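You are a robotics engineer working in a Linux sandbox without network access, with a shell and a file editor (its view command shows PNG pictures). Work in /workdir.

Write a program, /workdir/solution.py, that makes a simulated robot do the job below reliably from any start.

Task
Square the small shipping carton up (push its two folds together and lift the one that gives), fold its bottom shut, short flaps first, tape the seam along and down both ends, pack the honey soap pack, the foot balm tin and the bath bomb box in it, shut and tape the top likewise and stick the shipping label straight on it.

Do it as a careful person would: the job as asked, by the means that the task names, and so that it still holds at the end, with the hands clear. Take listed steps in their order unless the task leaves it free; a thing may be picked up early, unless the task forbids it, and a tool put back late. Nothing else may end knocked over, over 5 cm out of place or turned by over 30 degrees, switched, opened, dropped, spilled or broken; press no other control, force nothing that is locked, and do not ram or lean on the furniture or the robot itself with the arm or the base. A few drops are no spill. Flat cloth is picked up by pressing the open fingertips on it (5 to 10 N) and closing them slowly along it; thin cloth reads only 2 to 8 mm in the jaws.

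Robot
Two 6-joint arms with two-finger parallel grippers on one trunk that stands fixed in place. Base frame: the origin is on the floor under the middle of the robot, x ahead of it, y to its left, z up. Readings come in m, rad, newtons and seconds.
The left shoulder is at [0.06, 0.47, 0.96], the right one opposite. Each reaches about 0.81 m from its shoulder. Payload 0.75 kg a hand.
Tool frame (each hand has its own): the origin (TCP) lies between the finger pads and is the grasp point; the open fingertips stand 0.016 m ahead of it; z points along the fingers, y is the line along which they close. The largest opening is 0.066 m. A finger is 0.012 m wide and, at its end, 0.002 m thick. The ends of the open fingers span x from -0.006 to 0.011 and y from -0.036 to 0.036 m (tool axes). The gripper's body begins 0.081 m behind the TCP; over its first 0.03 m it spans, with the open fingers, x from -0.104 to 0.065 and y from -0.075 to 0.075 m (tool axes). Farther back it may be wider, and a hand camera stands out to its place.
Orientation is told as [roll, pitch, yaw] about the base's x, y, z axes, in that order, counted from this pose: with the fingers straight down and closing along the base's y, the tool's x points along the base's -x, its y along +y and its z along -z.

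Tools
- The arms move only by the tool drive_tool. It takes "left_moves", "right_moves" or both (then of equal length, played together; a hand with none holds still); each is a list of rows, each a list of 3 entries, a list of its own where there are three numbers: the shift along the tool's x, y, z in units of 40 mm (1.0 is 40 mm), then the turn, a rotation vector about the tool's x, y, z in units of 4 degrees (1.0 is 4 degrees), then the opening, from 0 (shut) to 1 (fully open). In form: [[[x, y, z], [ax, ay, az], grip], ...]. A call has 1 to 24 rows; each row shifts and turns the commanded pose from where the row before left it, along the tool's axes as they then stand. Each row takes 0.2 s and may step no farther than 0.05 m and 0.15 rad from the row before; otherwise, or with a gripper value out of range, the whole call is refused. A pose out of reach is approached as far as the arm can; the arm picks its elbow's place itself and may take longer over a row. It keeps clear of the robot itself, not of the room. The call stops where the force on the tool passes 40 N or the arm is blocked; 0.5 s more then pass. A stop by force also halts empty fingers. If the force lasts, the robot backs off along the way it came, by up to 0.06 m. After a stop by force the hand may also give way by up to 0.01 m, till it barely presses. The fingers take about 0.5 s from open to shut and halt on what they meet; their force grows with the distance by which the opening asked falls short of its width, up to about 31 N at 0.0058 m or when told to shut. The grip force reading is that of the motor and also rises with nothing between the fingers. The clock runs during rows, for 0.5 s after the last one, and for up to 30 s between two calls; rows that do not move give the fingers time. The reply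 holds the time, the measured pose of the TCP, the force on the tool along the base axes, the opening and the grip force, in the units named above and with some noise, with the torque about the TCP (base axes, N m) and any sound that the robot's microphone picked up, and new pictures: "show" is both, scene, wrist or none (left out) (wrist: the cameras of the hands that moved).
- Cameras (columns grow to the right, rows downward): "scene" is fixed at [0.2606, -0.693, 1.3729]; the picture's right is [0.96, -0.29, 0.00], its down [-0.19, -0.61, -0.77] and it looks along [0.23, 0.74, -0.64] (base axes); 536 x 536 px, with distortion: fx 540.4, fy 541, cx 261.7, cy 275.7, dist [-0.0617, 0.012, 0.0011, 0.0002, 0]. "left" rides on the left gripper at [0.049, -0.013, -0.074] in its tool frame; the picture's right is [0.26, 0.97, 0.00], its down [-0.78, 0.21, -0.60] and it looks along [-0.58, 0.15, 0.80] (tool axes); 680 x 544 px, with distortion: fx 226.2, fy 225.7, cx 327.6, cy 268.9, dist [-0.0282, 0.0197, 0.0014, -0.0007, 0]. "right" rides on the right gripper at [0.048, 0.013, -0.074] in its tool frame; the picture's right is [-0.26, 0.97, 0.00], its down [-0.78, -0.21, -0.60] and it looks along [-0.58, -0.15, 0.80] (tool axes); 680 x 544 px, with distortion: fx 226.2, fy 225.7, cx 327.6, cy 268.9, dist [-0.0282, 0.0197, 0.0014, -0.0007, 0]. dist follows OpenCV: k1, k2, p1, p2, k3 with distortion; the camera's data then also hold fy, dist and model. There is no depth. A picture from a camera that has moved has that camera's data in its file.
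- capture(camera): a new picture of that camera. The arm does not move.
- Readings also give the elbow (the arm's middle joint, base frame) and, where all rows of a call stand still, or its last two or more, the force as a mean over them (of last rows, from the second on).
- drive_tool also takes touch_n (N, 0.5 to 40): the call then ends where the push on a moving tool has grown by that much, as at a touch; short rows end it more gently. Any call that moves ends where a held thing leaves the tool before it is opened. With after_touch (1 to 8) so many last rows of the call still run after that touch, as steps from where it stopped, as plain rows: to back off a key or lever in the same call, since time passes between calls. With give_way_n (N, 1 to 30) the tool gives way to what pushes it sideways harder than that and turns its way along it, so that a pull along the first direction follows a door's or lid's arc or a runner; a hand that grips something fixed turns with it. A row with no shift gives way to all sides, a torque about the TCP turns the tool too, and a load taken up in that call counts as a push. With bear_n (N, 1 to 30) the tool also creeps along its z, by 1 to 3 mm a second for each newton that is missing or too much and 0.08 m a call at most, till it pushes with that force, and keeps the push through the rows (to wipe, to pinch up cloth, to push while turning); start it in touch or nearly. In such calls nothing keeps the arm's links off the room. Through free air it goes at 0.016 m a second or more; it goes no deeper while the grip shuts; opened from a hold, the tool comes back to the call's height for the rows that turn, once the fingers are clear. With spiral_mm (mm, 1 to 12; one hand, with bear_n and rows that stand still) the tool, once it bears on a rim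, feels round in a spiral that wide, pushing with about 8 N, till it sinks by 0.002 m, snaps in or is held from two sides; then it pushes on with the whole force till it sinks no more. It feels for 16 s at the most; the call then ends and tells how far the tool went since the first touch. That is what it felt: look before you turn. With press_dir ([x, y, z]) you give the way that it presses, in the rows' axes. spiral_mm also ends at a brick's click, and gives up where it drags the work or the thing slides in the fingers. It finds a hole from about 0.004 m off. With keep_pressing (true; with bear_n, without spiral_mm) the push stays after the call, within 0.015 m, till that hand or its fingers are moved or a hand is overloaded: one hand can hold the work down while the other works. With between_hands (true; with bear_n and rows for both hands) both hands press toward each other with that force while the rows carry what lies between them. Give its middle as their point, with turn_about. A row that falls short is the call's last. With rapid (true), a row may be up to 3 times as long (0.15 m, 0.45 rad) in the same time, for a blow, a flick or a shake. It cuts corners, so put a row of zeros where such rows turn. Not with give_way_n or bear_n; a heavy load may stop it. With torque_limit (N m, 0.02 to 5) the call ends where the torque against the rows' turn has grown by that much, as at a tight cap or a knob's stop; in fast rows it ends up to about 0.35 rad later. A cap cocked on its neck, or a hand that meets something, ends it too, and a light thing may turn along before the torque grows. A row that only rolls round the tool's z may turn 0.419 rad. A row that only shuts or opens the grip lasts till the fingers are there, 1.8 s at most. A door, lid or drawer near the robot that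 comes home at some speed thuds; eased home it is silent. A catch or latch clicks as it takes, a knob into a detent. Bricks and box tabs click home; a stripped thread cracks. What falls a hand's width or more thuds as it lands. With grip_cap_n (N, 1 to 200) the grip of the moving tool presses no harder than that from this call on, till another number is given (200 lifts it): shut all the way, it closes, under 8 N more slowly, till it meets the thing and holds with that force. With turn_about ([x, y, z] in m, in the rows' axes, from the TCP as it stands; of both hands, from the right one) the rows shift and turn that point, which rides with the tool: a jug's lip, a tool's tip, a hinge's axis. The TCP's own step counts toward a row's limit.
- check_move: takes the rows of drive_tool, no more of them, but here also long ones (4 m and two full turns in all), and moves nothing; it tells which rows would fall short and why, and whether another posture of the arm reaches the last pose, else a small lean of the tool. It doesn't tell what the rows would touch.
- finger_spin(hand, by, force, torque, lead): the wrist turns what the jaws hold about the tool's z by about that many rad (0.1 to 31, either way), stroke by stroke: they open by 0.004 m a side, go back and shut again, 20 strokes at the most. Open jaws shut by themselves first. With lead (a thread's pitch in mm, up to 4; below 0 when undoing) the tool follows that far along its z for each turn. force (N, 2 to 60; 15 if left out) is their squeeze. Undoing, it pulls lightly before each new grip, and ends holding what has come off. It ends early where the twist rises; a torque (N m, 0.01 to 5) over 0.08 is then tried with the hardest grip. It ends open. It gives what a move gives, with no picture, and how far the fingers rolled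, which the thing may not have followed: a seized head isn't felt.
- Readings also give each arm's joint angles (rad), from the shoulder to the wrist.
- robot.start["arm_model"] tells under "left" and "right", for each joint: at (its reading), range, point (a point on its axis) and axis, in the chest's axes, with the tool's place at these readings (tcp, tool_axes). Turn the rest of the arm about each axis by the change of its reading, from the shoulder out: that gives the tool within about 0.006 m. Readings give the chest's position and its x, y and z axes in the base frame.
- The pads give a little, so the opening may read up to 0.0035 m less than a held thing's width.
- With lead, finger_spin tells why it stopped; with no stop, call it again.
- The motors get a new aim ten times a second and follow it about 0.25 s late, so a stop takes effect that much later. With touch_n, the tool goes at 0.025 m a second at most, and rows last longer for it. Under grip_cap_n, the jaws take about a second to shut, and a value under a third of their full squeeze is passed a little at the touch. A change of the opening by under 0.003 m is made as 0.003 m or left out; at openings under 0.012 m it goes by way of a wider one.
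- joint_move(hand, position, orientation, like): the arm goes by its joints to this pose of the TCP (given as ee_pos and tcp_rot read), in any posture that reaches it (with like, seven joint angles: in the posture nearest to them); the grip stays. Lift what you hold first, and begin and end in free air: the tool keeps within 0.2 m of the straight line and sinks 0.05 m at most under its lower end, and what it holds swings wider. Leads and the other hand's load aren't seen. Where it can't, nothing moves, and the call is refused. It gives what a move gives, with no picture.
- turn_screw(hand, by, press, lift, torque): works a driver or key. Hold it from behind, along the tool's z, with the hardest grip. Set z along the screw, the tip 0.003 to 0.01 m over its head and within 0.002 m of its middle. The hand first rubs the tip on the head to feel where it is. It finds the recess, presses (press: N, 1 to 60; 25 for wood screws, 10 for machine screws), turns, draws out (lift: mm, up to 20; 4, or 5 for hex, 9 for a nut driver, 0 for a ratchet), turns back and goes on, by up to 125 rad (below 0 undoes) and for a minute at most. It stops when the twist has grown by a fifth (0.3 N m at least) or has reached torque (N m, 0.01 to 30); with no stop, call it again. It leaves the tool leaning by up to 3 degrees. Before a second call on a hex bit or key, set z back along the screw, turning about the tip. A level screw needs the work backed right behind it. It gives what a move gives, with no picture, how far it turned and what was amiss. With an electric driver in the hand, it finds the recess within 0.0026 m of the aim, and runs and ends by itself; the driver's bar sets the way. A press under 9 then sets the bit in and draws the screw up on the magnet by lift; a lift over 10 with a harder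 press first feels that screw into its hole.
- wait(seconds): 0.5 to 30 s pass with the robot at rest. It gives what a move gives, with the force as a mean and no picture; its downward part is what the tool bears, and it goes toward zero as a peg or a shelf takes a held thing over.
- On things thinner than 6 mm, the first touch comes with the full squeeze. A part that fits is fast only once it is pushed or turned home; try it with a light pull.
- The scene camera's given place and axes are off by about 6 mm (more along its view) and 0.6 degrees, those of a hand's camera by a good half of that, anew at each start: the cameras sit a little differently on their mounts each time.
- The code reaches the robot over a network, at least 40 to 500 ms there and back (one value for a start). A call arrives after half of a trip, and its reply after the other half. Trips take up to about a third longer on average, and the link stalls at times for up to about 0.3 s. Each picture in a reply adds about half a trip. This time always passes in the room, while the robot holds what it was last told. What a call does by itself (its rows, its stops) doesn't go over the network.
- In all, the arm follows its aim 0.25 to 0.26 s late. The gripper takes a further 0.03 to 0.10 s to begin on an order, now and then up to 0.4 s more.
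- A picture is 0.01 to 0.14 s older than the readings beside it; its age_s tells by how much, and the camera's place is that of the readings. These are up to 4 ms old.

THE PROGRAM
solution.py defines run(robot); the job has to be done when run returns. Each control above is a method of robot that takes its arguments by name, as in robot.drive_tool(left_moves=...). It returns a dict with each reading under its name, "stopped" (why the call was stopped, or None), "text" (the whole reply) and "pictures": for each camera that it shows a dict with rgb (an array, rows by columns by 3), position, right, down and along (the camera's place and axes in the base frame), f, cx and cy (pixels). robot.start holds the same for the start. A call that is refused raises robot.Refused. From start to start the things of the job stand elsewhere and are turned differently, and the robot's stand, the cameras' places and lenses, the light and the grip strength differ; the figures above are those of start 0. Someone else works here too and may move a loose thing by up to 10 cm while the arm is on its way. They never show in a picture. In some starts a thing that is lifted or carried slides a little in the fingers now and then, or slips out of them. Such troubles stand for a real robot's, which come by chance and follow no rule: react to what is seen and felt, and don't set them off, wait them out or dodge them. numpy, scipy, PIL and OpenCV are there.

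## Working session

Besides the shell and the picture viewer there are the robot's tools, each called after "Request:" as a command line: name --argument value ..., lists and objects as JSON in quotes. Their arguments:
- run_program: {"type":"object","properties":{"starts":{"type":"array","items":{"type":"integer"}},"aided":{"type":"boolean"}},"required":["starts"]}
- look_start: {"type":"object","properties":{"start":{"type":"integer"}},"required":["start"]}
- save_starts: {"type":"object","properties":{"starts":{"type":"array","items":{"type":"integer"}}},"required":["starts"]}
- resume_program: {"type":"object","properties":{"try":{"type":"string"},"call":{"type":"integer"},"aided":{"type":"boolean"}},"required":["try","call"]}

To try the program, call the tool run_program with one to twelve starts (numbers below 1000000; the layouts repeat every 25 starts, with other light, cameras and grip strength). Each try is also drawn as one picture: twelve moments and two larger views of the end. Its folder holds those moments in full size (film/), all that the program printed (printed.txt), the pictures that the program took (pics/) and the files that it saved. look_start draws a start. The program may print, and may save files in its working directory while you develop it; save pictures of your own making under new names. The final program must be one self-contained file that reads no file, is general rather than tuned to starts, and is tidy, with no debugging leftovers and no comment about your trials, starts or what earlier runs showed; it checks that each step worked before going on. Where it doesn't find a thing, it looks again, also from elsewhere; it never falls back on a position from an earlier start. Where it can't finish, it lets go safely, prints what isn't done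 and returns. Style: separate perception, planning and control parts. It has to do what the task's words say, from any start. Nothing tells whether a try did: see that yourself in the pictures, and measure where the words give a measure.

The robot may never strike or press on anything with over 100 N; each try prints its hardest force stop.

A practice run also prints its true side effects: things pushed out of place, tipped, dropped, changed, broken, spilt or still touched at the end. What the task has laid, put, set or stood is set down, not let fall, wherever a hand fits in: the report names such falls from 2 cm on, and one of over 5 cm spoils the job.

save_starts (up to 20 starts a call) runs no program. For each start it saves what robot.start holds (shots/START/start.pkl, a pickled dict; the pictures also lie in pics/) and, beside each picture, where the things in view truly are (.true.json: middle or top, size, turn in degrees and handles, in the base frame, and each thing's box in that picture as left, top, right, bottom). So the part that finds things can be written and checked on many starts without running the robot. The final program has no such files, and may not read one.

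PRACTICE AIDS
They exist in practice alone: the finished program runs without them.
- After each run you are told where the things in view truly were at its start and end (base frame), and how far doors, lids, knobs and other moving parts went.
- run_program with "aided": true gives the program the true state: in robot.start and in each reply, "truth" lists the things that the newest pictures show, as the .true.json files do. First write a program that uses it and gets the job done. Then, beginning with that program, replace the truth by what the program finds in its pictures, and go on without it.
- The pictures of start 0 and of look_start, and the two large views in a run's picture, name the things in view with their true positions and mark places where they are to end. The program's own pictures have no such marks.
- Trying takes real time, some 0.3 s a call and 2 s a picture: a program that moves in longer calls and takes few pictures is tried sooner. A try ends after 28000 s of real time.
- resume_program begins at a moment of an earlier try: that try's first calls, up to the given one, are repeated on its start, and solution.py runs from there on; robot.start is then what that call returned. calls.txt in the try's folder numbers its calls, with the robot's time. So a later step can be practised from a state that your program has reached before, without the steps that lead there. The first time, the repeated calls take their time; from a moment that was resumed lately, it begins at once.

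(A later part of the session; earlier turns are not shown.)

```bash
cd /workdir && cat src/e_ctl.py src/f_work.py
```

```text
from d_plan import *

# ======================================================================
# Control: soft arms with friction, driven by compensated joint aims
# ======================================================================

STIFFNESS = np.array([80.0, 240.0, 250.0, 72.0, 180.0, 31.0])
FRICTION = np.array([0.22, 0.15, 0.3, 0.15, 0.1, 0.3]) * DEG
FRICTION_PER_LOAD = np.array([0.0, 0.075, 0.03, 0.0, 0.0, 0.0]) * DEG
SAG_PER_LOAD = np.array([0.0, 0.14, 0.16, 0.0, 0.0, 0.0]) * DEG
LINK_WEIGHTS = (9.8, 9.0, 4.9)
SETTLED = np.array([0.15, 0.15, 0.25, 0.4, 0.4, 0.6]) * DEG
GIVE = 0.002
ROWS_PER_CALL = 24
SLIPPED = "the held thing left"

# What a hand bears: the weight (N), and where it acts in tool axes.
GUN_HALF_LIFTED = 2.0, np.array([0.05, 0.0, 0.0])
GUN_LIFTED = 4.5, np.array([0.065, 0.0, 0.05])
GUN_DANGLING = 4.5, np.array([0.0, 0.0, 0.13])
GOODS_WEIGHT = 0.8


def joint_torques(points, lines, force, at):
    return (lines * np.cross(at - points, force)).sum(1)


class Arm:
    """One arm: where it is meant to be, and the command that keeps it there."""

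    def __init__(self, hand, reading):
        self.hand = hand
        self.linkage = self.drawing = Linkage(hand)
        self.load = None
        self.read(reading)
        self.rest_here(OPEN)

    def read(self, reading):
        self.q = np.delete(reading[self.hand + "_joint angles"], 2)
        self.width = reading[self.hand + "_grip_width"]
        self.force = np.array(reading[self.hand + "_ft_force"])

    def rest_here(self, width):
        self.aim, self.pose = self.q.copy(), self.now.but(width=width)
        self.sense, self.trim = np.zeros(6), np.zeros(6)
        self.sent, self.known = self.drawing.forward(self.q), False

    def calibrate(self, linkage):
        self.linkage = linkage
        self.pose = linkage.forward(self.aim).but(width=self.pose.width)

    @property
    def now(self):
        return self.linkage.forward(self.q).but(width=self.width)

    @property
    def lag(self):
        return self.pose.p - self.now.p

    def blocks(self):
        return arm_blocks(self.linkage, self.q, self.width)

    def give(self, way):
        """How far the hand yields along a direction to each newton."""
        points, lines, p, _ = self.linkage.chain(self.aim)
        return (joint_torques(points, lines, way, p) ** 2 / STIFFNESS).sum()

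    def command(self):
        """The pose to command so that the arm comes to rest at its aim and pushes as asked, and its joint angles."""
        points, lines, p, R = self.linkage.chain(self.aim)
        masses = (points[2], points[3], p - 0.11 * R[:, 2])
        own = sum(joint_torques(points, lines, -w * Z, at) * (np.arange(6) < n)
                  for w, at, n in zip(LINK_WEIGHTS, masses, (2, 3, 6)))
        outer = joint_torques(points, lines, -self.pose.push, p)
        if self.load is not None:
            outer += joint_torques(points, lines, -self.load[0] * Z, p + R @ self.load[1])
        friction = FRICTION + FRICTION_PER_LOAD * np.abs(own + outer)
        q = self.aim - SAG_PER_LOAD * own - outer / STIFFNESS + self.sense * friction + self.trim
        return self.drawing.forward(q), q

    def advance(self, pose, q):
        step = q - self.aim
        self.sense = np.clip(self.sense + step / (0.15 * DEG), -1, 1)
        self.trim = self.trim * np.exp(-np.abs(step[:3]).sum() / 0.5)
        self.aim, self.pose = q, pose

    def row(self, pose):
        """Advance the aim to a nearby pose; the drive_tool row that does so."""
        q = self.linkage.nearest(pose, self.aim)
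        if q is None or np.abs(q - self.aim).max() > 1.2:
            raise Failed(f"the {self.hand} hand cannot reach {pose.p.round(3)}")
        self.advance(pose, q)
        wanted, sent = self.command()[0], self.sent
        shift, twist = (wanted.p - sent.p) @ sent.R, turn_vector(sent.R.T @ wanted.R)
        f = min(1.0, 0.049 / (np.linalg.norm(shift) + 1e-9), 0.148 / (np.linalg.norm(twist) + 1e-9))
        self.sent = Pose(sent.p + sent.R @ shift * f, sent.R @ turn(twist * f))
        return [(shift * f / 0.04).tolist(), (twist * f / DEG / 4).tolist(), float(np.clip(pose.width / OPEN, 0, 1))]

    def correct(self):
        """Shift the command by what the joints lack; whether any did."""
        lack = self.aim - self.q
        off = np.abs(lack) > SETTLED
        self.trim = self.trim + lack * off * np.where(lack * self.sense < 0, 0.6, 1.0)
        self.sense = np.where(off, np.sign(lack), self.sense)
        return off.any()


class Control:
    """Moves the two hands through poses."""

    def __init__(self, robot):
        self.robot = robot
        self.arm = {hand: Arm(hand, robot.start) for hand in HANDS}
        self.rips = 0

    def take(self, reading, hands):
        for arm in self.arm.values():
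            arm.read(reading)
        self.rips += str(reading.get("heard")).count("rip")
        trouble = reading["stopped"] or "".join(re.findall(".*out of reach.*", reading["text"]))
        if trouble:
            for hand in hands:
                self.arm[hand].rest_here(self.arm[hand].pose.width)
            raise Failed("a move was stopped: " + trouble)

    def follow(self, step=0.02, angle=0.1, hold=0, **ways):
        """Take the hands through equally many poses in straight pieces, and stay for so many rows."""
        paths = {hand: [self.arm[hand].pose] for hand in ways}
        for poses in zip(*(way if isinstance(way, list) else [way] for way in ways.values())):
            pieces = [(path, path[-1], pose) for path, pose in zip(paths.values(), poses)]
            count = max(1, *(int(np.ceil(size - 1e-6)) for _, a, b in pieces for size in (
                (np.linalg.norm(b.p - a.p) + GIVE * np.linalg.norm(b.push - a.push)) / step,
                np.linalg.norm(turn_vector(a.R.T @ b.R)) / angle)))
            for path, a, b in pieces:
                path += [a.toward(b, (i + 1) / count) for i in range(count)]
        self.drive({hand: path[1:] + hold * path[-1:] for hand, path in paths.items()})

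    def drive(self, paths):
        """Send a row for each pose. Where a call ends because card has passed from between open fingers, go on."""
        before = {hand: copy.copy(self.arm[hand]) for hand in paths}
        try:
            rows = {hand: [self.arm[hand].row(pose) for pose in path] for hand, path in paths.items()}
        except Failed:
            for hand, arm in before.items():
                vars(self.arm[hand]).update(vars(arm))
            raise
        for first in range(0, max(map(len, rows.values())), ROWS_PER_CALL):
            reading = self.robot.drive_tool(**{hand + "_moves": moves[first:first + ROWS_PER_CALL] for hand, moves in rows.items()})
            try:
                self.take(reading, paths)
            except Failed as failure:
                left = re.search(r"row (\d+) \((left|right) hand\): " + SLIPPED, str(failure))
                if not left or left[2] not in paths or paths[left[2]][first + int(left[1]) - 1].width == 0:
                    raise
                return self.drive({hand: path[first + int(left[1]):] or path[-1:] for hand, path in paths.items()})

    def steer(self, way, **ways):
        """Follow poses against a resistance along a direction, and push more or less so that the hands keep to them."""
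        before = np.array([self.arm[hand].lag @ way for hand in ways])
        extra = np.zeros(len(ways))
        for poses in zip(*ways.values()):
            for _ in range(2):
                self.follow(step=0.008, hold=1, **{hand: pose.but(push=pose.push + more * way)
                                                   for hand, pose, more in zip(ways, poses, extra)})
                late = [self.arm[hand].lag @ way for hand in ways] - before
                extra = np.clip(extra + 0.8 * late / [self.arm[hand].give(way) for hand in ways], -5, 5)
                if np.abs(late).max() < 0.004:
                    break
            if any(abs(self.arm[hand].lag[2]) > 0.018 for hand in ways):
                raise Failed("a hand has met something on its way")

    def grip(self, **widths):
        self.follow(hold=3, **{hand: self.arm[hand].pose.but(width=width) for hand, width in widths.items()})

    def settle(self, *hands):
        """In free air, work off what sag and friction have left."""
        for _ in range(2):
            late = {hand: self.arm[hand].pose for hand in hands if self.arm[hand].correct()}
            if late:
                self.follow(hold=1, **late)

    def press(self, way_on=0.015, **pushes):
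        """Go on along each added push until the hand bears on something with it, by way_on at most; how far each went."""
        starts = {hand: self.arm[hand].pose for hand in pushes}
        gone = dict.fromkeys(pushes, 0.0)
        for _ in range(5):
            self.follow(step=0.008, hold=1, **{hand: starts[hand].but(gone[hand] * unit(push), push=starts[hand].push + push)
                                               for hand, push in pushes.items()})
            wanted = {hand: min(gone[hand] - self.arm[hand].lag @ unit(push), way_on) for hand, push in pushes.items()}
            if all(abs(wanted[hand] - gone[hand]) < 0.001 for hand in pushes):
                break
            gone = wanted
        return {hand: self.arm[hand].pose.p - starts[hand].p for hand in pushes}

    def wait(self, seconds):
        self.take(self.robot.wait(seconds=seconds), ())

    def swing(self, hand, q):
        """Go by the joints, through free air; this also tells the robot's command afresh. If it refuses, go by rows."""
        arm = self.arm[hand]
        before = copy.copy(arm)
        arm.trim = np.zeros(6)
        arm.advance(arm.linkage.forward(q).but(width=arm.pose.width), q)
        arm.sent, command = arm.command()
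        try:
            reading = self.robot.joint_move(
                hand=hand, position=arm.sent.p.tolist(), like=np.insert(command, 2, 0.0).tolist(),
                orientation=Rotation.from_matrix(arm.sent.R @ FINGERS_DOWN).as_euler("xyz").tolist())
        except self.robot.Refused:
            vars(arm).update(vars(before))
            self.glide(hand, q)
        else:
            arm.known = True
            self.take(reading, [hand])

    def glide(self, hand, q):
        arm = self.arm[hand]
        postures = np.linspace(arm.aim, q, 2 + int(np.abs(q - arm.aim).max() / 0.07))[1:]
        self.follow(step=0.03, hold=2, **{hand: [arm.linkage.forward(one).but(width=arm.pose.width) for one in postures]})
        if np.abs(arm.q - q).max() > 0.3:
            arm.rest_here(arm.pose.width)
            raise Failed(f"the {hand} arm has taken another posture than planned")

    def picture(self, camera):
        """A new picture, and the joint readings of the arm that carries its camera."""
        picture = self.robot.capture(camera=camera)["pictures"][camera]
        return picture, self.arm[camera].q.copy() if camera in HANDS else None
from e_ctl import *

# ======================================================================
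# Seeing, planning and moving together: the means that all steps share
# ======================================================================

UNSEEN = np.array([box((172, 1000), (-1000, 1000), (700, 850)), box((600, 1000), (-800, 300), (700, 1020))])
CAMERAS = ("scene",) + HANDS
FOLDING_AZIMUTHS = (-25, -35, -45, -55, -65, -75, -85)
PACKING_AZIMUTHS = (-15, -30, -45, -60, -75, -90)


class Worker:
    """Keeps track of the things, of what the hands hold (in tool axes) and of which hands must not be moved."""

    def __init__(self, robot):
        self.control, self.world, self.plan = Control(robot), World(), None
        self.arm = self.control.arm
        self.held, self.way_back, self.busy, self.unparked = {}, {}, set(), set(GOODS_NAMES)
        self.folding_station = self.packing_station = self.views = None
        self.outcomes = ()

    @property
    def carton(self):
        return self.world.carton

    def note(self, thing):
        self.world.things[thing.name] = thing
        return thing

    def arm_space(self, hand):
        """The blocks of an arm and of what it holds."""
        load = self.held[hand].carried(ORIGIN, self.arm[hand].now).bulk() if hand in self.held else NOTHING
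        return np.concatenate([self.arm[hand].blocks(), load])

    def on_table(self):
        away = {LABEL.name} | {thing.name for thing in self.held.values()}
        return np.concatenate([thing.bulk() for name, thing in self.world.things.items() if name not in away])

    def travel(self, hand, q):
        """Swing an arm through free air to a posture; the other arm gives way if it is idle."""
        arm, other = self.arm[hand], OTHER[hand]
        held = self.held[hand].bulk() if hand in self.held else NOTHING
        if other not in self.busy and clearance(sweep(arm.linkage, q, q, OPEN, held), self.arm_space(other)) < 0.015:
            self.rest(other)
        room = [UNSEEN, TRUNK[:1]] if self.plan is None else [TABLE_TOP, self.plan.fixed, self.on_table()]
        for posture in route(arm.linkage, arm.aim, q, arm.pose.width, np.concatenate(room + [self.arm_space(other)]), held):
            self.control.swing(hand, posture)

    def rest(self, *hands):
        for hand in hands:
            if np.abs(self.arm[hand].aim - REST).max() > 0.01:
                self.travel(hand, REST)

    def look(self, *cameras):
        self.control.wait(0.5)
        arms = np.concatenate([arm.blocks() for arm in self.arm.values()])
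        return [self.world.view(arms, camera, *self.control.picture(camera)) for camera in cameras]

    def looks_around(self, hands):
        """Views from one survey posture after another."""
        for q in SURVEY:
            for hand in hands:
                self.travel(hand, q)
                yield from self.look(hand)
                self.rest(hand) if self.plan else None

    def survey(self):
        """Look at the table from many sides, to correct the arms and cameras and to find everything."""
        self.rest(*HANDS)
        views = self.look(*CAMERAS)
        for hand in HANDS:
            views += self.looks_around([hand])
            self.rest(hand)
        missing = self.world.survey(views)
        if missing:
            raise Failed("not found: " + ", ".join(missing))
        self.plan = Planner(self.world)
        for hand in HANDS:
            self.arm[hand].calibrate(self.plan.linkage[hand])
        self.choose_stations()

    def choose_stations(self):
        """Where the carton is to stand for its short flaps and for packing, once the goods are out of the way."""
        cleared = copy.copy(self.world)
        cleared.things = {name: thing for name, thing in self.world.things.items() if name not in GOODS_NAMES}
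        plan, tube = Planner(cleared), Carton().bent(0, 90).standing(np.array([0.39, -0.02]), -50)
        self.folding_station = plan.station(tube, plan.short_flaps, FOLDING_AZIMUTHS)[0]
        open_box = self.folding_station.folded(range(4), 90).upended().folded([RIGHT, LEFT], SPLAYED)
        self.packing_station = plan.station(open_box.placed(self.folding_station.middle, -50), plan.packing, PACKING_AZIMUTHS)[0]

    def watch(self, point, distance=Thing.viewing_distance):
        """Views of a point from the scene camera and from both hands, the idle ones brought up to it."""
        for hand in HANDS:
            if hand not in self.busy and hand not in self.held:
                stroke = self.plan.watch(hand, point, distance, np.concatenate([self.on_table(), self.arm_space(OTHER[hand])]))
                if stroke.room > 0:
                    self.begin(stroke, settle=False)
        return self.look(*CAMERAS)

    def find(self, *guesses):
        """A thing that is expected in one of these states, looked for from more and more places."""
        views = self.watch(self.note(guesses[0]).middle, guesses[0].viewing_distance)
        more = self.looks_around([hand for hand in HANDS if hand not in self.busy and hand not in self.held])
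        while (found := locate(guesses, views)) is None:
            added = list(itertools.islice(more, 2))
            if not added:
                raise Failed(f"the {guesses[0].name} is not to be found")
            views += added
        self.views = views
        return self.note(found)

    def find_carton(self):
        self.find(*self.outcomes, self.carton)
        self.outcomes = ()

    @contextlib.contextmanager
    def changing(self, *outcomes):
        """Work that should leave the carton in one of these states, the likeliest first; a look tells in which."""
        self.outcomes = outcomes
        yield
        self.find_carton()

    @contextlib.contextmanager
    def trying(self, stroke):
        """If this fails, other than by a slip, then the next plan prefers another stroke."""
        try:
            yield
        except Failed as failure:
            if SLIPPED not in str(failure):
                self.plan.shunned.append(stroke.postures[0])
            raise

    def begin(self, stroke, settle=True):
        """Bring the hands to where a stroke and its partner begin."""
        if stroke.way is None:
            raise Failed("the work is out of reach")
        if stroke.partner is not None and stroke.partner.hand not in self.busy:
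            self.begin(stroke.partner)
            if stroke.partner.partner is not None:
                return
        hand, arm, start = stroke.hand, self.arm[stroke.hand], stroke.way[0]
        if np.abs(arm.aim - stroke.postures[0]).max() > 0.15 or not arm.known:
            with self.trying(stroke):
                self.travel(hand, stroke.postures[0])
        self.control.follow(**{hand: start.but(width=arm.pose.width if hand in self.held else None)})
        if settle:
            self.control.settle(hand)

    def make_way(self, stroke):
        """Get an idle arm out of the space that a stroke needs."""
        if stroke.room <= 0:
            raise Failed("the work is out of reach")
        self.rest(*(hand for hand in HANDS if hand not in stroke.hands | self.busy
                    and clearance(self.arm_space(hand), stroke.swept) < 0.025))

    def ready(self, name, planning):
        """Bring the hands to the start of a stroke on a thing, and correct the stroke by a look from there."""
        vouched = None
        for _ in range(4):
            thing = self.world.things[name]
            stroke = planning(thing)
            self.make_way(stroke)
            self.begin(stroke)
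            seen = confirm(thing, self.look(*CAMERAS)) or vouched
            if seen is None:
                found = self.find(*thing.lies())
                vouched = found if np.linalg.norm(found.middle - thing.middle) < 0.008 else None
            elif (stroke := planning(self.note(seen))).room > 0:
                self.begin(stroke)
                return stroke
        raise Failed(f"the {name} does not stay in reach")

    def follow(self, stroke, part, **options):
        """Take a hand along a part of its stroke, and its partner along the same part."""
        self.control.follow(**{one.hand: one.way[part] for one in (stroke, stroke.partner) if one}, **options)

    def grasp(self, stroke, width):
        """Go down onto a thing of this width, and shut the jaws on it."""
        with self.trying(stroke):
            self.control.follow(step=0.01, **{stroke.hand: stroke.way[1]})
            if np.linalg.norm(self.arm[stroke.hand].lag) > 0.012:
                raise Failed("a hand has met something on its way")
        self.control.grip(**{stroke.hand: 0.0})
        self.check_grip(stroke.hand, width)

    def take(self, name, planning):
        """Grip one of the goods; the stroke that goes on from there."""
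        stroke = self.ready(name, planning)
        hand, (_, grip, lifted) = stroke.hand, stroke.way[:3]
        self.grasp(stroke, lifted.width - 0.004)
        self.held[hand], self.way_back[hand] = stroke.places[0].carried(grip, ORIGIN), stroke
        self.arm[hand].load = GOODS_WEIGHT, np.zeros(3)
        return stroke

    def check_grip(self, hand, width):
        if abs(self.arm[hand].width - width) > 0.007:
            raise Failed(f"the {hand} hand does not hold what it should")

    def let_go(self, hand, width):
        self.control.grip(**{hand: width})
        self.held.pop(hand, None)
        self.arm[hand].load = None

    def put_back(self, hand):
        """Lower what a hand holds onto the place that it was taken from."""
        arm, stroke = self.arm[hand], self.way_back[hand]
        above, grip, high = stroke.way[:3]
        self.travel(hand, stroke.postures[2])
        self.control.settle(hand)
        self.control.follow(**{hand: grip.toward(high, 0.5).but(width=0.0)})
        arm.load = min(arm.load, GUN_HALF_LIFTED, key=lambda load: load[0])
        self.control.follow(step=0.008, **{hand: grip.but(0.004 * Z, 0.0)})
        arm.load = None
        self.let_go(hand, grip.width)
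        self.control.follow(**{hand: above.but(0.04 * Z)})

    def move_good(self, name, planning):
        stroke = self.take(name, planning)
        hand, way = stroke.hand, stroke.way
        self.control.follow(**{hand: [pose.but(width=0.0) for pose in way[2:-2]]})
        self.check_grip(hand, way[-1].width - 0.004)
        self.control.settle(hand)
        self.control.follow(step=0.01, **{hand: way[-2].but(width=0.0)})
        self.let_go(hand, way[-1].width + 0.003)
        self.control.follow(**{hand: way[-1].but(width=way[-1].width + 0.003)})
        return self.note(stroke.places[-1])

    def parking(self, good):
        return self.plan.parking(good, self.packing_station, self.unparked)

    def parked(self, good):
        """Whether one of the goods lies beside the carton's stations, where it can be packed from."""
        station = self.packing_station
        return (good.p[1] > station.middle[1] + 0.18
                and self.plan.packing_in(good, station, self.plan.arrangement(station), self.unparked).room > ENOUGH / 2)

    def park(self, name):
        """Put one of the goods aside on the table."""
        for _ in range(3):
            if self.parked(self.find(*self.move_good(name, self.parking).resting().lies())):
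                return

    def clear_table(self):
        """Put the goods aside, the leftmost first, unless they lie as well where they are."""
        for good in sorted((thing for name, thing in self.world.things.items() if name in GOODS_NAMES), key=lambda one: -one.p[1]):
            stroke = self.parking(good)
            if stroke.room > 0 and not (self.parked(good) and np.linalg.norm(good.p[:2] - ASIDE) <
                                        np.linalg.norm(stroke.places[-1].p[:2] - ASIDE) + 0.04):
                self.park(good.name)
            self.unparked.discard(good.name)

    def pinch(self, *strokes):
        """Close the hands on the flaps that they stand over."""
        self.control.follow(step=0.01, **{stroke.hand: stroke.way[1] for stroke in strokes})
        self.control.grip(**{stroke.hand: 0.0 for stroke in strokes})

    def lug(self, stroke):
        """Move the carton, or its flaps, by one pinch or by two."""
        strokes = [one for one in (stroke, stroke.partner) if one]
        self.pinch(*strokes)
        self.control.follow(step=0.012, angle=0.06, hold=2,
                            **{one.hand: [pose.but(width=0.0) for pose in one.way[2:-1]] for one in strokes})
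        self.control.grip(**{one.hand: PINCH_OPENING for one in strokes})
        self.follow(stroke, -1)

    def drag(self, stroke):
        hand, way = stroke.hand, stroke.way
        self.control.follow(step=0.01, **{hand: way[1]})
        found = self.control.press(**{hand: -7 * Z})[hand]
        pull = 3 * (way[-2].p - way[1].p) / max(0.02, np.linalg.norm(way[-2].p - way[1].p))
        self.control.follow(step=0.01, **{hand: [pose.but(found, push=pull - 7 * Z) for pose in way[2:-1]]})
        self.control.follow(**{hand: self.arm[hand].now.but(0.05 * Z, 0.0)})

    def clamp(self, stroke):
        """Move the shut carton between the two hands."""
        self.follow(stroke, slice(1, 3), step=0.008, hold=2)
        self.follow(stroke, slice(3, -2), step=0.012, angle=0.07, hold=1)
        self.follow(stroke, slice(-2, None), step=0.01)

    def bring(self, work, azimuths, goal=None):
        """Move the carton until a piece of work can be done where it is, by way of a goal if one is given."""
        for attempt in range(9):
            room = self.plan.room_for(self.carton, work)
            arrived = goal is not None and apart(spot_of(self.carton), spot_of(goal)) < 0.012
            if room > (0.0 if arrived or attempt > 4 else ENOUGH):
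                return
            if goal is None or arrived:
                goal, most = self.plan.station(self.carton, work, azimuths)
                if most <= max(room + 0.002, 0.0):
                    break
            stroke = self.ready("carton", lambda carton: self.plan.moving(carton, carton.placed(goal.middle, goal.azimuth)))
            with self.changing(stroke.places[-1]):
                (self.drag if self.carton.flat else self.clamp if self.carton.shut else self.lug)(stroke)
        if self.plan.room_for(self.carton, work) <= 0:
            raise Failed("the carton cannot be brought into reach")
```

```bash
cd /workdir && cat src/g_job.py
```

```text
from f_work import *

# ======================================================================
# The job, step by step
# ======================================================================

SQUARE = 68
ATTEMPTS = 4
OPENING_FORCES = (19, 22, 25, 16, 25)
RIPS_ON_AN_END = 2
EMPTY = 0.012
LYING_AZIMUTHS = (-110, -100, -90, -80, -70, -60)
SEALING_AZIMUTHS = (-20, -28, -36, -44, -52)


class Job(Worker):
    """Each step starts from what is known of the things, so that it can be taken up again after a failure."""

    def __init__(self, robot):
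        super().__init__(robot)
        self.gun_home = self.arrangement = None

    def square_up(self):
        for force in OPENING_FORCES:
            if self.carton.flat:
                self.bring(lambda carton: self.plan.squaring(carton, self.folding_station), LYING_AZIMUTHS)
                stroke = self.ready("carton", self.plan.opening)
                with self.changing(self.carton.bent(0, 20), self.carton.bent(0, 40)):
                    self.open_out(stroke, force)
            elif self.carton.fold < SQUARE:
                stroke = self.ready("carton", self.plan.bending)
                slid = self.carton.at(self.carton.p - 0.025 * self.carton.R[:, 0])
                with self.changing(slid.bent(0, 90), self.carton.bent(0, 65), self.carton.bent(0, 40)):
                    self.bend(stroke)
            else:
                return
        raise Failed("the carton does not stay open")

    def open_out(self, stroke, force):
        """Push the two folds together, and lift the far one."""
        self.follow(stroke, 1, step=0.006)
        found = self.control.press(left=-10 * Z, right=-13 * Z)
        _, _, outside, *way = (pose.but(found["right"]) for pose in opening_way(self.carton, force))
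        self.control.follow(step=0.008, hold=1, right=outside)
        self.control.follow(step=0.008, right=way, left=bracing(stop_pose(self.carton, 70).but(found["left"]), way))
        self.control.follow(left=stroke.partner.way[0], right=way[-1].but(0.04 * Z))

    def bend(self, stroke):
        """Open the carton far beyond square, so that it springs back to square."""
        carton = self.carton
        half, square, beyond = bending_ways(carton)
        self.follow(stroke, 1, step=0.006)
        found = self.control.press(left=-8 * Z)["left"]
        stop, *leaving = (pose.but(found) for pose in stop_leaving_way(carton))
        first = stop_pose(carton, 70).but(found) if carton.fold < 45 else stop
        self.control.follow(step=0.01, right=half[2:], left=bracing(first, half[2:]))
        self.control.follow(step=0.01, angle=0.15, right=square, left=bracing(stop, square))
        found = self.control.press(0.008, right=beyond[0].push - square[-1].push)["right"]
        self.control.follow(left=leaving)
        self.control.follow(step=0.008, right=[pose.but(found) for pose in beyond])

    def stand_up(self):
        """Stand the squared carton on its top flaps."""
        def standing_up(carton):
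            return self.plan.standing_up(carton, self.folding_station)

        for _ in range(3):
            if self.carton.R[2, 2] > 0.9:
                return
            if standing_up(self.carton).room <= ENOUGH:
                self.bring(lambda carton: iter([standing_up(carton)]), LYING_AZIMUTHS)
            stroke = self.ready("carton", standing_up)
            with self.changing(stroke.places[-1]):
                self.lug(stroke)
        raise Failed("the carton does not stand")

    def fold_short_flaps(self):
        for _ in range(6):
            sides = [side for side in (NEAR, FAR) if self.carton.flap(side) < LEVEL]
            if not sides:
                return
            self.bring(self.plan.short_flaps, FOLDING_AZIMUTHS)
            if len(sides) == 2 and abs(self.carton.fold - 90) > 3:
                stroke = self.ready("carton", self.plan.truing)
                with self.changing(stroke.places[-1].bent(0, 90)):
                    self.lug(stroke)
            else:
                stroke = self.ready("carton", lambda carton: self.plan.short_flap(carton, sides[0]))
                with self.changing(self.carton.folded(sides[0], 90)):
                    self.hook(stroke)
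                self.note(self.carton.folded(sides[0], short_flap_angle(self.carton, sides[0], self.views)))
        raise Failed("the short flaps do not stay down")

    def crease(self, hand, way, braced=True):
        """Push a flap over; the other hand holds against it."""
        brace = {OTHER[hand]: bracing(self.arm[OTHER[hand]].pose, way)} if braced else {}
        self.control.steer(unit((way[3].tip - way[0].tip) * (1, 1, 0)), **{hand: way}, **brace)
        self.control.follow(step=0.008, **{one: poses[-1] for one, poses in {hand: way, **brace}.items()})

    def hook(self, stroke):
        hand, brace = stroke.hand, stroke.partner
        self.pinch(brace)
        grip = self.arm[brace.hand].pose
        self.crease(hand, stroke.way[1:])
        self.control.wait(4)
        back = [pose.but(push=(0, 0, 0)) for pose in stroke.way[-2::-1]]
        self.control.follow(**{hand: back, brace.hand: bracing(grip, back)})
        self.control.grip(**{brace.hand: PINCH_OPENING})
        self.control.follow(**{brace.hand: brace.way[0]})

    def fold_long_flaps(self):
        for _ in range(3):
            if self.carton.shut:
                return
            self.bring(self.plan.sealing, SEALING_AZIMUTHS)
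            stroke = self.ready("carton", self.plan.long_flaps)
            with self.changing(*(self.carton.folded(sides, AJAR) for sides in ([RIGHT, LEFT], RIGHT, LEFT))):
                self.fork(stroke.partner.partner, stroke.partner, stroke)
        raise Failed("the long flaps do not stay down")

    def fork(self, pinch, first, second):
        """Fold one long flap and then the other, and keep both down for a while."""
        if pinch:
            self.pinch(pinch)
        self.crease(first.hand, first.way[1:], braced=pinch is not None)
        self.control.press(0.006, **{first.hand: -8 * Z})
        if pinch:
            self.control.grip(left=PINCH_OPENING)
            self.control.follow(left=pinch.way[0])
        self.busy.add(first.hand)
        self.begin(second)
        self.crease(second.hand, second.way[1:])
        self.control.press(0.006, **{second.hand: -6 * Z})
        self.control.wait(4)
        self.busy.clear()
        self.control.follow(step=0.01, **{one.hand: one.way[-1].back(0.08).but(push=(0, 0, 0)) for one in (first, second)})

    def lift_gun(self, stroke, in_hand, load):
        arm, (_, grip, high) = self.arm["right"], stroke.way
        self.grasp(stroke, GUN_HANDLE)
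        self.held["right"], self.way_back["right"] = in_hand, self.plan.fetching(self.gun_home)
        arm.load = GUN_HALF_LIFTED
        self.control.follow(step=0.01, right=grip.but(0.08 * Z, 0.0))
        arm.load = load
        self.control.follow(step=0.012, right=high.but(width=0.0))
        self.check_grip("right", GUN_HANDLE)

    def salvage_gun(self):
        """Take the fallen gun up by the end of its handle, and lay it in its place with the right side up."""
        downs = {facing: self.plan.laying_down(self.gun_home, facing) for facing in (1, -1)}
        facing, down = max(downs.items(), key=lambda one: min(one[1].room, self.plan.salvaging(self.world.things[GUN.name], one[0]).room))
        self.make_way(down)
        self.lift_gun(self.ready(GUN.name, lambda gun: self.plan.salvaging(gun, facing)), dangling_gun(facing), GUN_DANGLING)
        self.begin(down)
        self.control.follow(step=0.012, right=down.way[1].but(width=0.0))
        self.arm["right"].load = GUN_HALF_LIFTED
        self.control.follow(step=0.008, right=[pose.but(width=0.0) for pose in down.way[2:-1]])
        self.let_go("right", down.way[-1].width)
        self.control.follow(right=down.way[-1])
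        self.find(*self.gun_home.lies())

    def fetch_gun(self):
        for _ in range(4):
            gun = self.world.things[GUN.name]
            if gun.R[2, 2] > 0 and self.plan.fetching(gun).room > LAST_RESORT:
                stroke = self.ready(GUN.name, self.plan.fetching)
                self.gun_home = self.gun_home or self.world.things[GUN.name]
                return self.lift_gun(stroke, self.plan.gun, GUN_LIFTED)
            self.gun_home = self.gun_home or gun
            self.salvage_gun()
        raise Failed("the tape gun cannot be taken up")

    def stow_gun(self):
        """See to it that the gun lies where it was first taken from, also if it has slipped out of the hand."""
        for _ in range(4):
            if "right" in self.held:
                self.put_back("right")
                self.note(confirm(self.gun_home, self.look(*CAMERAS)) or self.find(*self.gun_home.lies()))
            gun = self.world.things[GUN.name]
            if gun.R[2, 2] > 0 and np.linalg.norm(gun.blocks() - self.gun_home.blocks(), axis=-1).max() < 0.04:
                return
            self.fetch_gun() if gun.R[2, 2] > 0 else self.salvage_gun()
        raise Failed("the tape gun is not in its place")

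    def sight_gun(self):
        """Bring the gun upright to the carton's far end, and see how it hangs in the hand."""
        for _ in range(3):
            gun, stroke = self.plan.gun, self.plan.taping(self.carton.folded(range(4), 90))
            self.make_way(stroke)
            self.begin(stroke)
            self.busy, hand = {"right"}, self.arm["right"].now
            self.held["right"] = self.plan.gun = gun_in_view(gun, hand, self.watch(gun.carried(ORIGIN, hand).p + 0.04 * Z))
            if self.plan.room_for(self.carton, self.plan.sealing) <= 0:
                raise Failed("the seam is out of reach as the tape gun hangs")
            if np.linalg.norm(self.plan.gun.p - gun.p) < 0.02:
                return
        raise Failed("the tape gun does not stay put in the hand")

    def set_roller(self, leg):
        """Bring the roller onto the card for a leg of the taping stroke; the way over which it is to roll."""
        coming, rolling = tape_ways(self.carton, self.held["right"])[leg]
        self.control.follow(step=0.012, right=coming)
        self.control.press(0.035, right=rolling[0].push)
        way = unit(rolling[0].push)
        found = way * ((self.arm["right"].pose.p - rolling[0].p) @ way)
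        return [pose.but(found) for pose in rolling]

    def roll_end(self, leg):
        """Roll the tape onto an end wall; until it has been heard to unwind far enough, go over it again and harder."""
        before = self.control.rips
        way = self.set_roller(leg)
        for harder, poses in ((1.0, way), (1.3, way[::-1] + way)):
            self.control.follow(step=0.005, right=[pose.but(push=harder * pose.push) for pose in poses])
            if self.control.rips - before >= RIPS_ON_AN_END:
                return

    def tape(self):
        """Hold the long flaps shut, and roll the tape up the far end, along the seam and down the near end."""
        self.bring(self.plan.sealing, SEALING_AZIMUTHS)
        self.fetch_gun()
        self.sight_gun()
        hold = self.ready("carton", self.plan.hold)
        self.follow(hold, slice(1, None), step=0.006)
        self.control.press(0.008, left=-16 * Z)
        self.busy = set(HANDS)
        self.outcomes = (self.carton.folded([RIGHT, LEFT], AJAR),)
        carton = self.find(self.carton.folded(range(4), 90))
        steady = self.plan.steady(carton, self.plan.taping(carton))
        self.roll_end(0)
        top = self.set_roller(1)
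        self.control.follow(step=0.007, right=top[:2])
        self.busy = {"right"}
        self.control.follow(left=hold.way[0])
        self.begin(steady)
        self.follow(steady, slice(1, None), step=0.01)
        self.control.press(0.008, left=-12 * Z)
        for pose in top[2:]:
            self.control.follow(step=0.007, right=pose)
        self.roll_end(2)
        self.control.follow(step=0.012, right=tape_ways(carton, self.held["right"])[3][0])
        self.control.follow(left=steady.way[1::-1])
        self.busy.clear()

    def finish_seam(self):
        """Put the gun away and look at the seam; where it is bare, tape it again."""
        for attempt in range(3):
            if attempt:
                self.tape()
            self.stow_gun()
            shut = self.find(*(self.carton.folded([RIGHT, LEFT], angle) for angle in (90, AJAR))).folded([RIGHT, LEFT], 90)
            if untaped(shut, self.views) < 0.35:
                self.note(shut)
                self.gun_home, self.outcomes = None, ()
                return
        raise Failed("the tape does not lie on the seam")

    def turn_over(self):
        for _ in range(3):
            if not self.carton.shut:
                return
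            self.bring(lambda carton: iter([self.plan.turning(carton)]), (-65, -50, -35, -20))
            stroke = self.ready("carton", self.plan.turning)
            with self.changing(stroke.places[-1].upended()):
                self.clamp(stroke)
        raise Failed("the carton does not turn over")

    def splay(self):
        """Bend the long flaps outward, to make room for the hand."""
        for _ in range(3):
            if max(self.carton.flap([RIGHT, LEFT])) < -25:
                return
            self.bring(lambda carton: iter([self.plan.splaying(carton)]), (-60, -45, -30, -15, 0))
            stroke = self.ready("carton", self.plan.splaying)
            with self.changing(self.carton.folded([RIGHT, LEFT], SPLAYED)):
                self.lug(stroke)
        raise Failed("the long flaps do not stay open")

    def pack_one(self, name):
        def planning(good):
            return self.plan.packing_in(good, self.carton, self.arrangement)

        def packing(carton):
            yield Stroke(self.plan.arranging(carton, self.arrangement))
            yield self.plan.packing_in(self.world.things[name], carton, self.arrangement)

        if planning(self.world.things[name]).room <= 0 and not self.parked(self.world.things[name]):
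            self.park(name)
        self.bring(packing, PACKING_AZIMUTHS, self.packing_station)
        good = self.move_good(name, planning)
        from_above = self.look(*HANDS)
        self.find_carton()
        if shows_inside(self.carton, good, from_above + self.views):
            del self.world.things[name]
        else:
            self.find(*good.resting().lies())

    def pack(self):
        self.splay()
        self.arrangement = self.arrangement or self.plan.arrangement(self.packing_station)
        for name in 2 * GOODS_NAMES:
            if name in self.world.things:
                self.pack_one(name)
        if set(GOODS_NAMES) & set(self.world.things):
            raise Failed("not all goods are in the carton")

    def lay_label(self):
        self.world.take_label(self.find(self.world.things[LABEL.name]))
        self.bring(self.plan.labelling, (-45, -30, -15, 0, -60))
        peel = self.ready(LABEL.name, lambda label: self.plan.peeling(label, self.carton))
        self.control.follow(step=0.008, left=peel.way[1:3])
        self.control.grip(left=0.0)
        self.control.follow(step=0.006, left=[pose.but(width=0.0) for pose in peel.way[3:]])
        self.held["left"] = label_in_hand(self.world.things[LABEL.name], peel.way[2])
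        lay = self.plan.laying(self.carton, self.held["left"])
        self.begin(lay)
        self.control.follow(step=0.005, left=lay.way[1:-3])
        self.busy.add("left")
        self.dab(self.plan.dabbing(self.carton, DABS[:1], lay), stay=True)
        self.let_go("left", lay.way[-3].width)
        self.control.follow(step=0.005, left=lay.way[-3:])
        self.busy.clear()
        self.control.follow(right=self.arm["right"].pose.but(0.03 * Z, push=(0, 0, 0)))

    def press_label(self):
        self.rest("left")
        self.dab(self.plan.dabbing(self.carton, DABS))
        label = self.find(label_place(self.carton)).carried(label_place(self.carton), ORIGIN)
        if abs(wrap(azimuth_of(label.R[:, 0]), 180)) > 8 or np.linalg.norm(label.p) > 0.04:
            raise Failed("the label does not lie straight on the carton")

    def dab(self, stroke, stay=False):
        self.begin(stroke)
        for above, spot in zip(stroke.way[1::3], stroke.way[2::3]):
            self.control.follow(step=0.01, right=[above, spot])
            self.control.press(0.008, right=-8 * Z)
            if not stay:
                self.control.follow(right=above)

    def free_hands(self):
        """Let go of the work, back off from it, and put back what is still held."""
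        self.busy.clear()
        for hand, arm in self.arm.items():
            if hand not in self.held or arm.width < EMPTY:
                self.let_go(hand, max(arm.pose.width, min(arm.width + 0.02, OPEN)))
            with contextlib.suppress(Failed):
                self.control.follow(**{hand: arm.now.back(0.03).but(0.03 * Z, arm.pose.width)})
        for hand in list(self.held):
            self.put_back(hand)

    def recover(self):
        """After a failure, see where the carton and the things that were in the hands have got to."""
        self.control.wait(1)
        handled = [thing.centred(self.arm[hand].now.p) if self.arm[hand].width < EMPTY else thing
                   for hand, held in self.held.items() for thing in [self.world.things[held.name]]]
        self.free_hands()
        if self.plan:
            self.find_carton()
        for thing in handled:
            if thing.name in GOODS_NAMES and self.arrangement and shows_inside(self.carton, thing, self.views):
                del self.world.things[thing.name]
            else:
                self.find(*thing.lies())

    def withdraw(self):
        self.control.wait(1)
        self.free_hands()
        self.rest(*HANDS)

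    def steps(self):
        closing = [("fold the short flaps", self.fold_short_flaps), ("fold the long flaps", self.fold_long_flaps),
                   ("tape the seam", self.tape), ("put the gun back and check the seam", self.finish_seam)]
        return ([("find the things", self.survey), ("make room", self.clear_table),
                 ("square the carton up", self.square_up), ("stand it up", self.stand_up)]
                + [(words + " of the bottom", step) for words, step in closing]
                + [("turn the carton over", self.turn_over), ("pack the goods", self.pack)]
                + [(words + " of the top", step) for words, step in closing]
                + [("lay the label on the carton", self.lay_label), ("press the label on", self.press_label),
                   ("take the hands away", lambda: self.rest(*HANDS))])

    def learn(self, words, failure):
        print(f"Trouble in the step '{words}': {failure}")
        if self.plan and "robot's body" in str(failure):
            self.plan.wariness += 0.006

    def attempt(self, words, step):
        """Whether a step comes off, if need be after getting free of failures. A slip counts for less than the others."""
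        troubles = 0.0
        while troubles < ATTEMPTS:
            try:
                if troubles:
                    self.recover()
                step()
                return True
            except (Failed, self.control.robot.Refused) as failure:
                self.learn(words, failure)
                troubles += 0.4 if SLIPPED in str(failure) else 1.0
        return False


def run(robot):
    job = Job(robot)
    steps = job.steps()
    for done, (words, step) in enumerate(steps):
        if not job.attempt(words, step):
            job.attempt("let go", job.withdraw)
            print("Not done: " + "; ".join(words for words, _ in steps[done:]))
            return
    print("The carton is packed, taped and labelled.")
```

```bash
cd /workdir && cat dev/ed.py dev/st.py dev/lg.sh dev/devjob.py; cat dev/build.py src/head.txt
```

```text
def sub(p,a,b):
    p='/workdir/'+p; s=open(p).read(); assert s.count(a)==1,(p,a,s.count(a)); open(p,'w').write(s.replace(a,b))
def cut(p,first,upto,new):
    p='/workdir/'+p; s=open(p).read(); assert s.count(first)==1,(first,s.count(first)); a=s.index(first); b=s.index(upto,a) if upto else len(s); open(p,'w').write(s[:a]+new+s[b:])
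def stub(args):
    open('/workdir/solution.py','w').write(f'''import os,sys
os.environ['OMP_NUM_THREADS']=os.environ['OPENBLAS_NUM_THREADS']='1'
sys.path.insert(0,'/workdir/dev')
import devjob
def run(robot): devjob.go(robot,{args})
''')
"""load checkpoints of a run"""
import sys; sys.path.insert(0,'/workdir/dev')
from tr import *
from g_job import *
def states(run):
    out=[]
    with open(sorted(glob.glob(f'/workdir/runs/{run}*'),key=len)[0]+'/state.pkl','rb') as f:
        while True:
            try: out.append(pickle.load(f))
            except EOFError: return out
def state(run,call=None):
    S=states(run); return (S[-1] if call is None else [s for s in S if s[0]==call][-1])[-1]
#!/bin/sh
# lg.sh run [from] : log with the peek lines joined and shortened
sed -n "/${2:-restored\\|== 0}/,\$p" /workdir/runs/$1/log.txt | sed -e ':a;N;$!ba;s/\n         */ | /g' | sed -e 's/true fold//; s/ tilt 90//; s/fold_long_flaps/long/; s/fold_short_flaps/short/; s/^  *//; s/-0\b/0/g' | cut -c1-${3:-220}
"""the real Job with logging against the truth, checkpoints and a stop"""
import sys,os,glob,pickle,time,traceback,warnings; warnings.filterwarnings('ignore')
sys.path.insert(0,'/workdir/dev')
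from tr import truth
import f_work,g_job,c_see,e_ctl
from g_job import *
_log=open('log.txt','a',buffering=1)
def log(*a): print(*a,file=_log)
def mm(v): return '['+' '.join('%.0f'%x for x in np.atleast_1d(v)*1e3)+']'
def ints(v): return '['+' '.join('%.0f'%x for x in np.atleast_1d(v))+']'
LIMIT=2400
TRACE=set()
class Spy:
    where=None
    def __init__(s,robot): s.robot=robot; s.start=robot.start; s.Refused=robot.Refused; s.n=0; s.time=robot.start['time']; s.truth={}; s.last=robot.start
    def __getattr__(s,name):
        def call(**k):
            try: r=getattr(s.robot,name)(**k); s.n+=1
            except s.Refused as e: log('      REFUSED',name,str(e)[:200]); raise
            if 'time' in r: s.time=r['time']; s.last=r
            if s.time-s.start['time']>LIMIT: raise RuntimeError('dev time limit')
            if name=='capture': s.truth.update(truth(r.get('truth')))
            else: s.truth={}
            if r.get('heard'): log('      heard',r['heard'],'#%d'%s.n,s.where(r) if s.where else '')
            if 'out of reach' in r.get('text',''): log('      SHORT',re.findall('.*out of reach.*',r['text']))
            if r.get('stopped'): log('      STOP',r['stopped'][:90],'#%d'%s.n,*(f"{h}{mm(r[h+'_ee_pos'])} F{ints(r[h+'_ft_force'])}" for h in HANDS))
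            return r
        return call
NAMES={'tape gun':'blue tape gun','label':'shipping label'}
def against(thing,T):
    if thing is None: return 'None'
    if thing.name!='carton':
        t=T.get(NAMES.get(thing.name,thing.name)); p=thing.p+(thing.R@[-.1415,.0505,0] if thing.name==GUN.name else 0)
        o=f'{thing.name[:9]} {mm(p)} {azimuth_of(thing.R[:,0]):.0f}'
        return o+(f" err{mm(p-t['centre'])} yaw {t['yaw']} tilt {t['tilt']}" if t else '')
    o=f'carton {mm(thing.middle)} az{thing.azimuth:.1f} {ints(thing.angles[:5])}'
    C=thing.blocks().mean(1); W=[np.array(t['centre']) for k,t in T.items() if k=='C' or k.endswith(' wall')]
    if W:
        E=np.array([C[np.linalg.norm(C[:4]-w,axis=1).argmin()]-w for w in W]); o+=f' err{mm(E.mean(0))}~{np.linalg.norm(E-E.mean(0),axis=1).max()*1e3:.0f}'
        A={}
        for k,t in T.items():
            if k.endswith(' flap'):
                H=[thing.wall(i)[0]+s*HINGE_HEIGHT[i]*thing.R[:,2] for s in (1,-1) for i in range(4)]
                A[int(np.linalg.norm(np.array(H)-t['pivot'],axis=1).argmin())]=t['now']
        g=lambda r:' '.join('%.0f'%A[i] if i in A else '?' for i in r)
        o+=f" true fold {T.get('C left wall',{}).get('now','?')} [{g(range(4))}] [{g(range(4,8))}] yaw {T.get('C',{}).get('yaw','?')} tilt {T.get('C',{}).get('tilt','?')}"
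    return o
class DevControl(Control):
    verbose=False
    def tell(s,tag,hands):
        o=f'    {tag} #{s.robot.n}'
        for h in hands:
            a=s.arm[h]; o+=f' {h[0].upper()}{mm(a.now.p)} lag{mm(a.lag)} a{np.linalg.norm(turn_vector(a.now.R.T@a.pose.R))/DEG:.1f} w{a.width*1e3:.1f} F{ints(a.force)}'
        log(o)
    def follow(s,step=0.02,angle=0.1,hold=0,**ways):
        f=sys._getframe(1)
        while f.f_code.co_name in ('follow','grip','pinch') : f=f.f_back
        name=f.f_code.co_name; e_ctl.ROWS_PER_CALL=2 if name+'/2' in TRACE else 24
        if name in TRACE and all(isinstance(w,list) for w in ways.values()):
            for k,poses in enumerate(zip(*ways.values())):
                super().follow(step,angle,0,**dict(zip(ways,poses))); s.tell(f'  {name}.{k}',ways); s.job.peek()
            return
        super().follow(step,angle,hold,**ways)
        if name=='steer':
            if name in TRACE: s.tell('  steer '+' '.join(ints(s.arm[h].pose.push) for h in ways),ways); s.job.peek()
        elif name not in ('begin','settle','press'): s.tell(f'{name}:{f.f_lineno}',ways)
    def press(s,*a,**k):
        r=super().press(*a,**k); s.tell('press '+' '.join(mm(v) for v in r.values()),k); return r
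class DevJob(Job):
    def __init__(s,robot):
        f_work.Control=DevControl; super().__init__(Spy(robot)); s.spy=s.control.robot
        s.control.job=s
        def where(r):
            if 'right' not in s.held: return ''
            g=s.held['right'].carried(ORIGIN,s.arm['right'].linkage.forward(np.delete(r['right_joint angles'],2)))
            return 'roller'+mm((g.p-seam_point(s.carton))@s.carton.R)
        s.spy.where=where
        def wrap_(mod,name):
            real=getattr(c_see,name)
            def call(*a):
                t0=time.process_time(); r=real(*a); views=a[-1]
                shown=r.carried(ORIGIN,a[1]) if name=='gun_in_view' else r
                log(f'  {name} #{s.spy.n} t{s.spy.time:.0f}',against(shown,s.spy.truth),'' if r is None else f'agree {agreement(shown,views):.2f}',f'{time.process_time()-t0:.0f}s')
                if r is None: log('     expected',against(a[0][0] if name=='locate' else a[0],s.spy.truth))
                with open('looks.pkl','ab') as f: pickle.dump((name,s.spy.n,a[:-1],[(v.camera,v.q,v.call,v.table_hue,v.known) for v in views],s.world.rig.errors,dict(s.spy.truth),r),f)
                return r
            setattr(mod,name,call)
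        wrap_(f_work,'locate'); wrap_(f_work,'confirm'); wrap_(g_job,'confirm'); wrap_(g_job,'gun_in_view')
        def tell(name):
            real=getattr(c_see,name)
            def call(*a): r=real(*a); log(f'  {name} {r:.2f}'); return r
            setattr(g_job,name,call)
        tell('short_flap_angle'); tell('untaped'); tell('shows_inside')
    def learn(s,words,e):
        if s.plan and "robot's body" in str(e): s.plan.wariness+=0.006
        log('!! FAILED',str(e).split('; the comm')[0],' < '.join(f'{x.name}:{x.lineno}' for x in traceback.extract_tb(e.__traceback__)[:0:-1]),f'#{s.spy.n}')
    def peek(s,camera='scene'):
        s.spy.capture(camera=camera); log('        ',against(s.carton,s.spy.truth).split(' err')[-1],*[against(t.carried(ORIGIN,s.arm[h].now),s.spy.truth) for h,t in s.held.items()])
    def set_roller(s,leg):
        r=super().set_roller(leg); log('    roller in hand',mm(s.held['right'].p)); s.peek(); return r
    def look(s,*cameras):
        views=super().look(*cameras)
        for k,v in enumerate(views): v.call=s.spy.n-len(views)+1+k
        return views
    def survey(s):
        super().survey(); T=truth(s.spy.start.get('truth'))
        for t in s.world.things.values(): log('  ',against(t,T))
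        log('   edge %.2f leaflet'%-s.world.margin(np.array([0.0,-0.1,0])),mm(s.world.leaflet.p),'offsets',(s.world.rig.errors[[*range(6),*range(18,24)]]/DEG).round(1),'seal',mm(s.folding_station.middle[:2]),round(s.folding_station.azimuth),'pack',mm(s.packing_station.middle[:2]),round(s.packing_station.azimuth))
    def ready(s,name,planning):
        k=super().ready(name,planning); log(f'  ready for {sys._getframe(1).f_code.co_name} #{s.spy.n} {k.hand} room {k.room*1e3:.0f}',(f'to {mm(k.places[-1].middle)} {azimuth_of(k.places[-1].R[:,0]):.0f}' if k.places else '')); s.save(s.k); return k
    def find(s,*g):
        r=super().find(*g); s.save(s.k); return r
    def save(s,k):
        state={n:v for n,v in vars(s).items() if n not in ('control','spy','views')}
        with open('state.pkl','ab') as f: pickle.dump((s.spy.n,s.spy.time,s.spy.last['right_ee_pos'],s.spy.last['left_ee_pos'],k,state),f)
    def restore(s):
        st=s.spy.start
        for name in sorted(glob.glob('/workdir/runs/*/state.pkl'),reverse=True):
            hit=None
            with open(name,'rb') as f:
                while True:
                    try: n,t,r,l,k,state=pickle.load(f)
                    except Exception: break
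                    if -0.06<st['time']-t<8 and np.allclose(r,st['right_ee_pos'],atol=1e-3) and np.allclose(l,st['left_ee_pos'],atol=1e-3): hit=n,k,state
            if hit:
                n,k,state=hit; vars(s).update(state); s.control.arm=s.arm; s.spy.n=n; gun=getattr(s.plan,'gun',None); s.plan=Planner(s.world); s.plan.gun=gun or s.plan.gun
                if 'gun_stroke' in state: s.world.things['feeder']=s.world.feeder; k+=(k>6)+(k>11)+(k>12); s.gun_home=s.world.things[GUN.name] if s.held else None; s.way_back['right']=s.gun_stroke and s.plan.fetching(s.world.things[GUN.name])
                log('restored',name,n,k); return k
        raise RuntimeError('no checkpoint')
def go(robot,stop=None,tries=2,job=DevJob,limit=2400,trace=()):
    global LIMIT; LIMIT=limit; g_job.ATTEMPTS=tries; TRACE.update(trace)
    j=job(robot); first=j.restore() if robot.start['time']>0 else 0; words=''
    try:
        for k,(words,step) in list(enumerate(j.steps()))[first:]:
            j.k=k
            if k: j.save(k)
            if k==stop: break
            log(f'== {k} {words} #{j.spy.n} t{j.spy.time:.0f} cpu{time.process_time():.0f}')
            if not j.attempt(words,step): print('gave up at',words); break
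        log(f'== end #{j.spy.n} t{j.spy.time:.0f} cpu{time.process_time():.0f}')
    except Exception: log(traceback.format_exc()); print('crash at',words)
"""src/*.py -> one file"""
import glob,re,sys
parts=[re.sub(r'^from [a-g]_\w+ import \*\n+','',open(f).read()) for f in sorted(glob.glob('/workdir/src/[a-g]_*.py'))]
head=open('/workdir/src/head.txt').read()
open(sys.argv[1] if sys.argv[1:] else '/workdir/solution.py','w').write(head+'\n\n'.join(parts))
"""Square up a shipping carton, tape its bottom, pack it, tape its top and label it, with two soft arms.

The file runs from the general to the particular: geometry, models of the things, perception,
planning, control, and last the steps of the job.
"""
```

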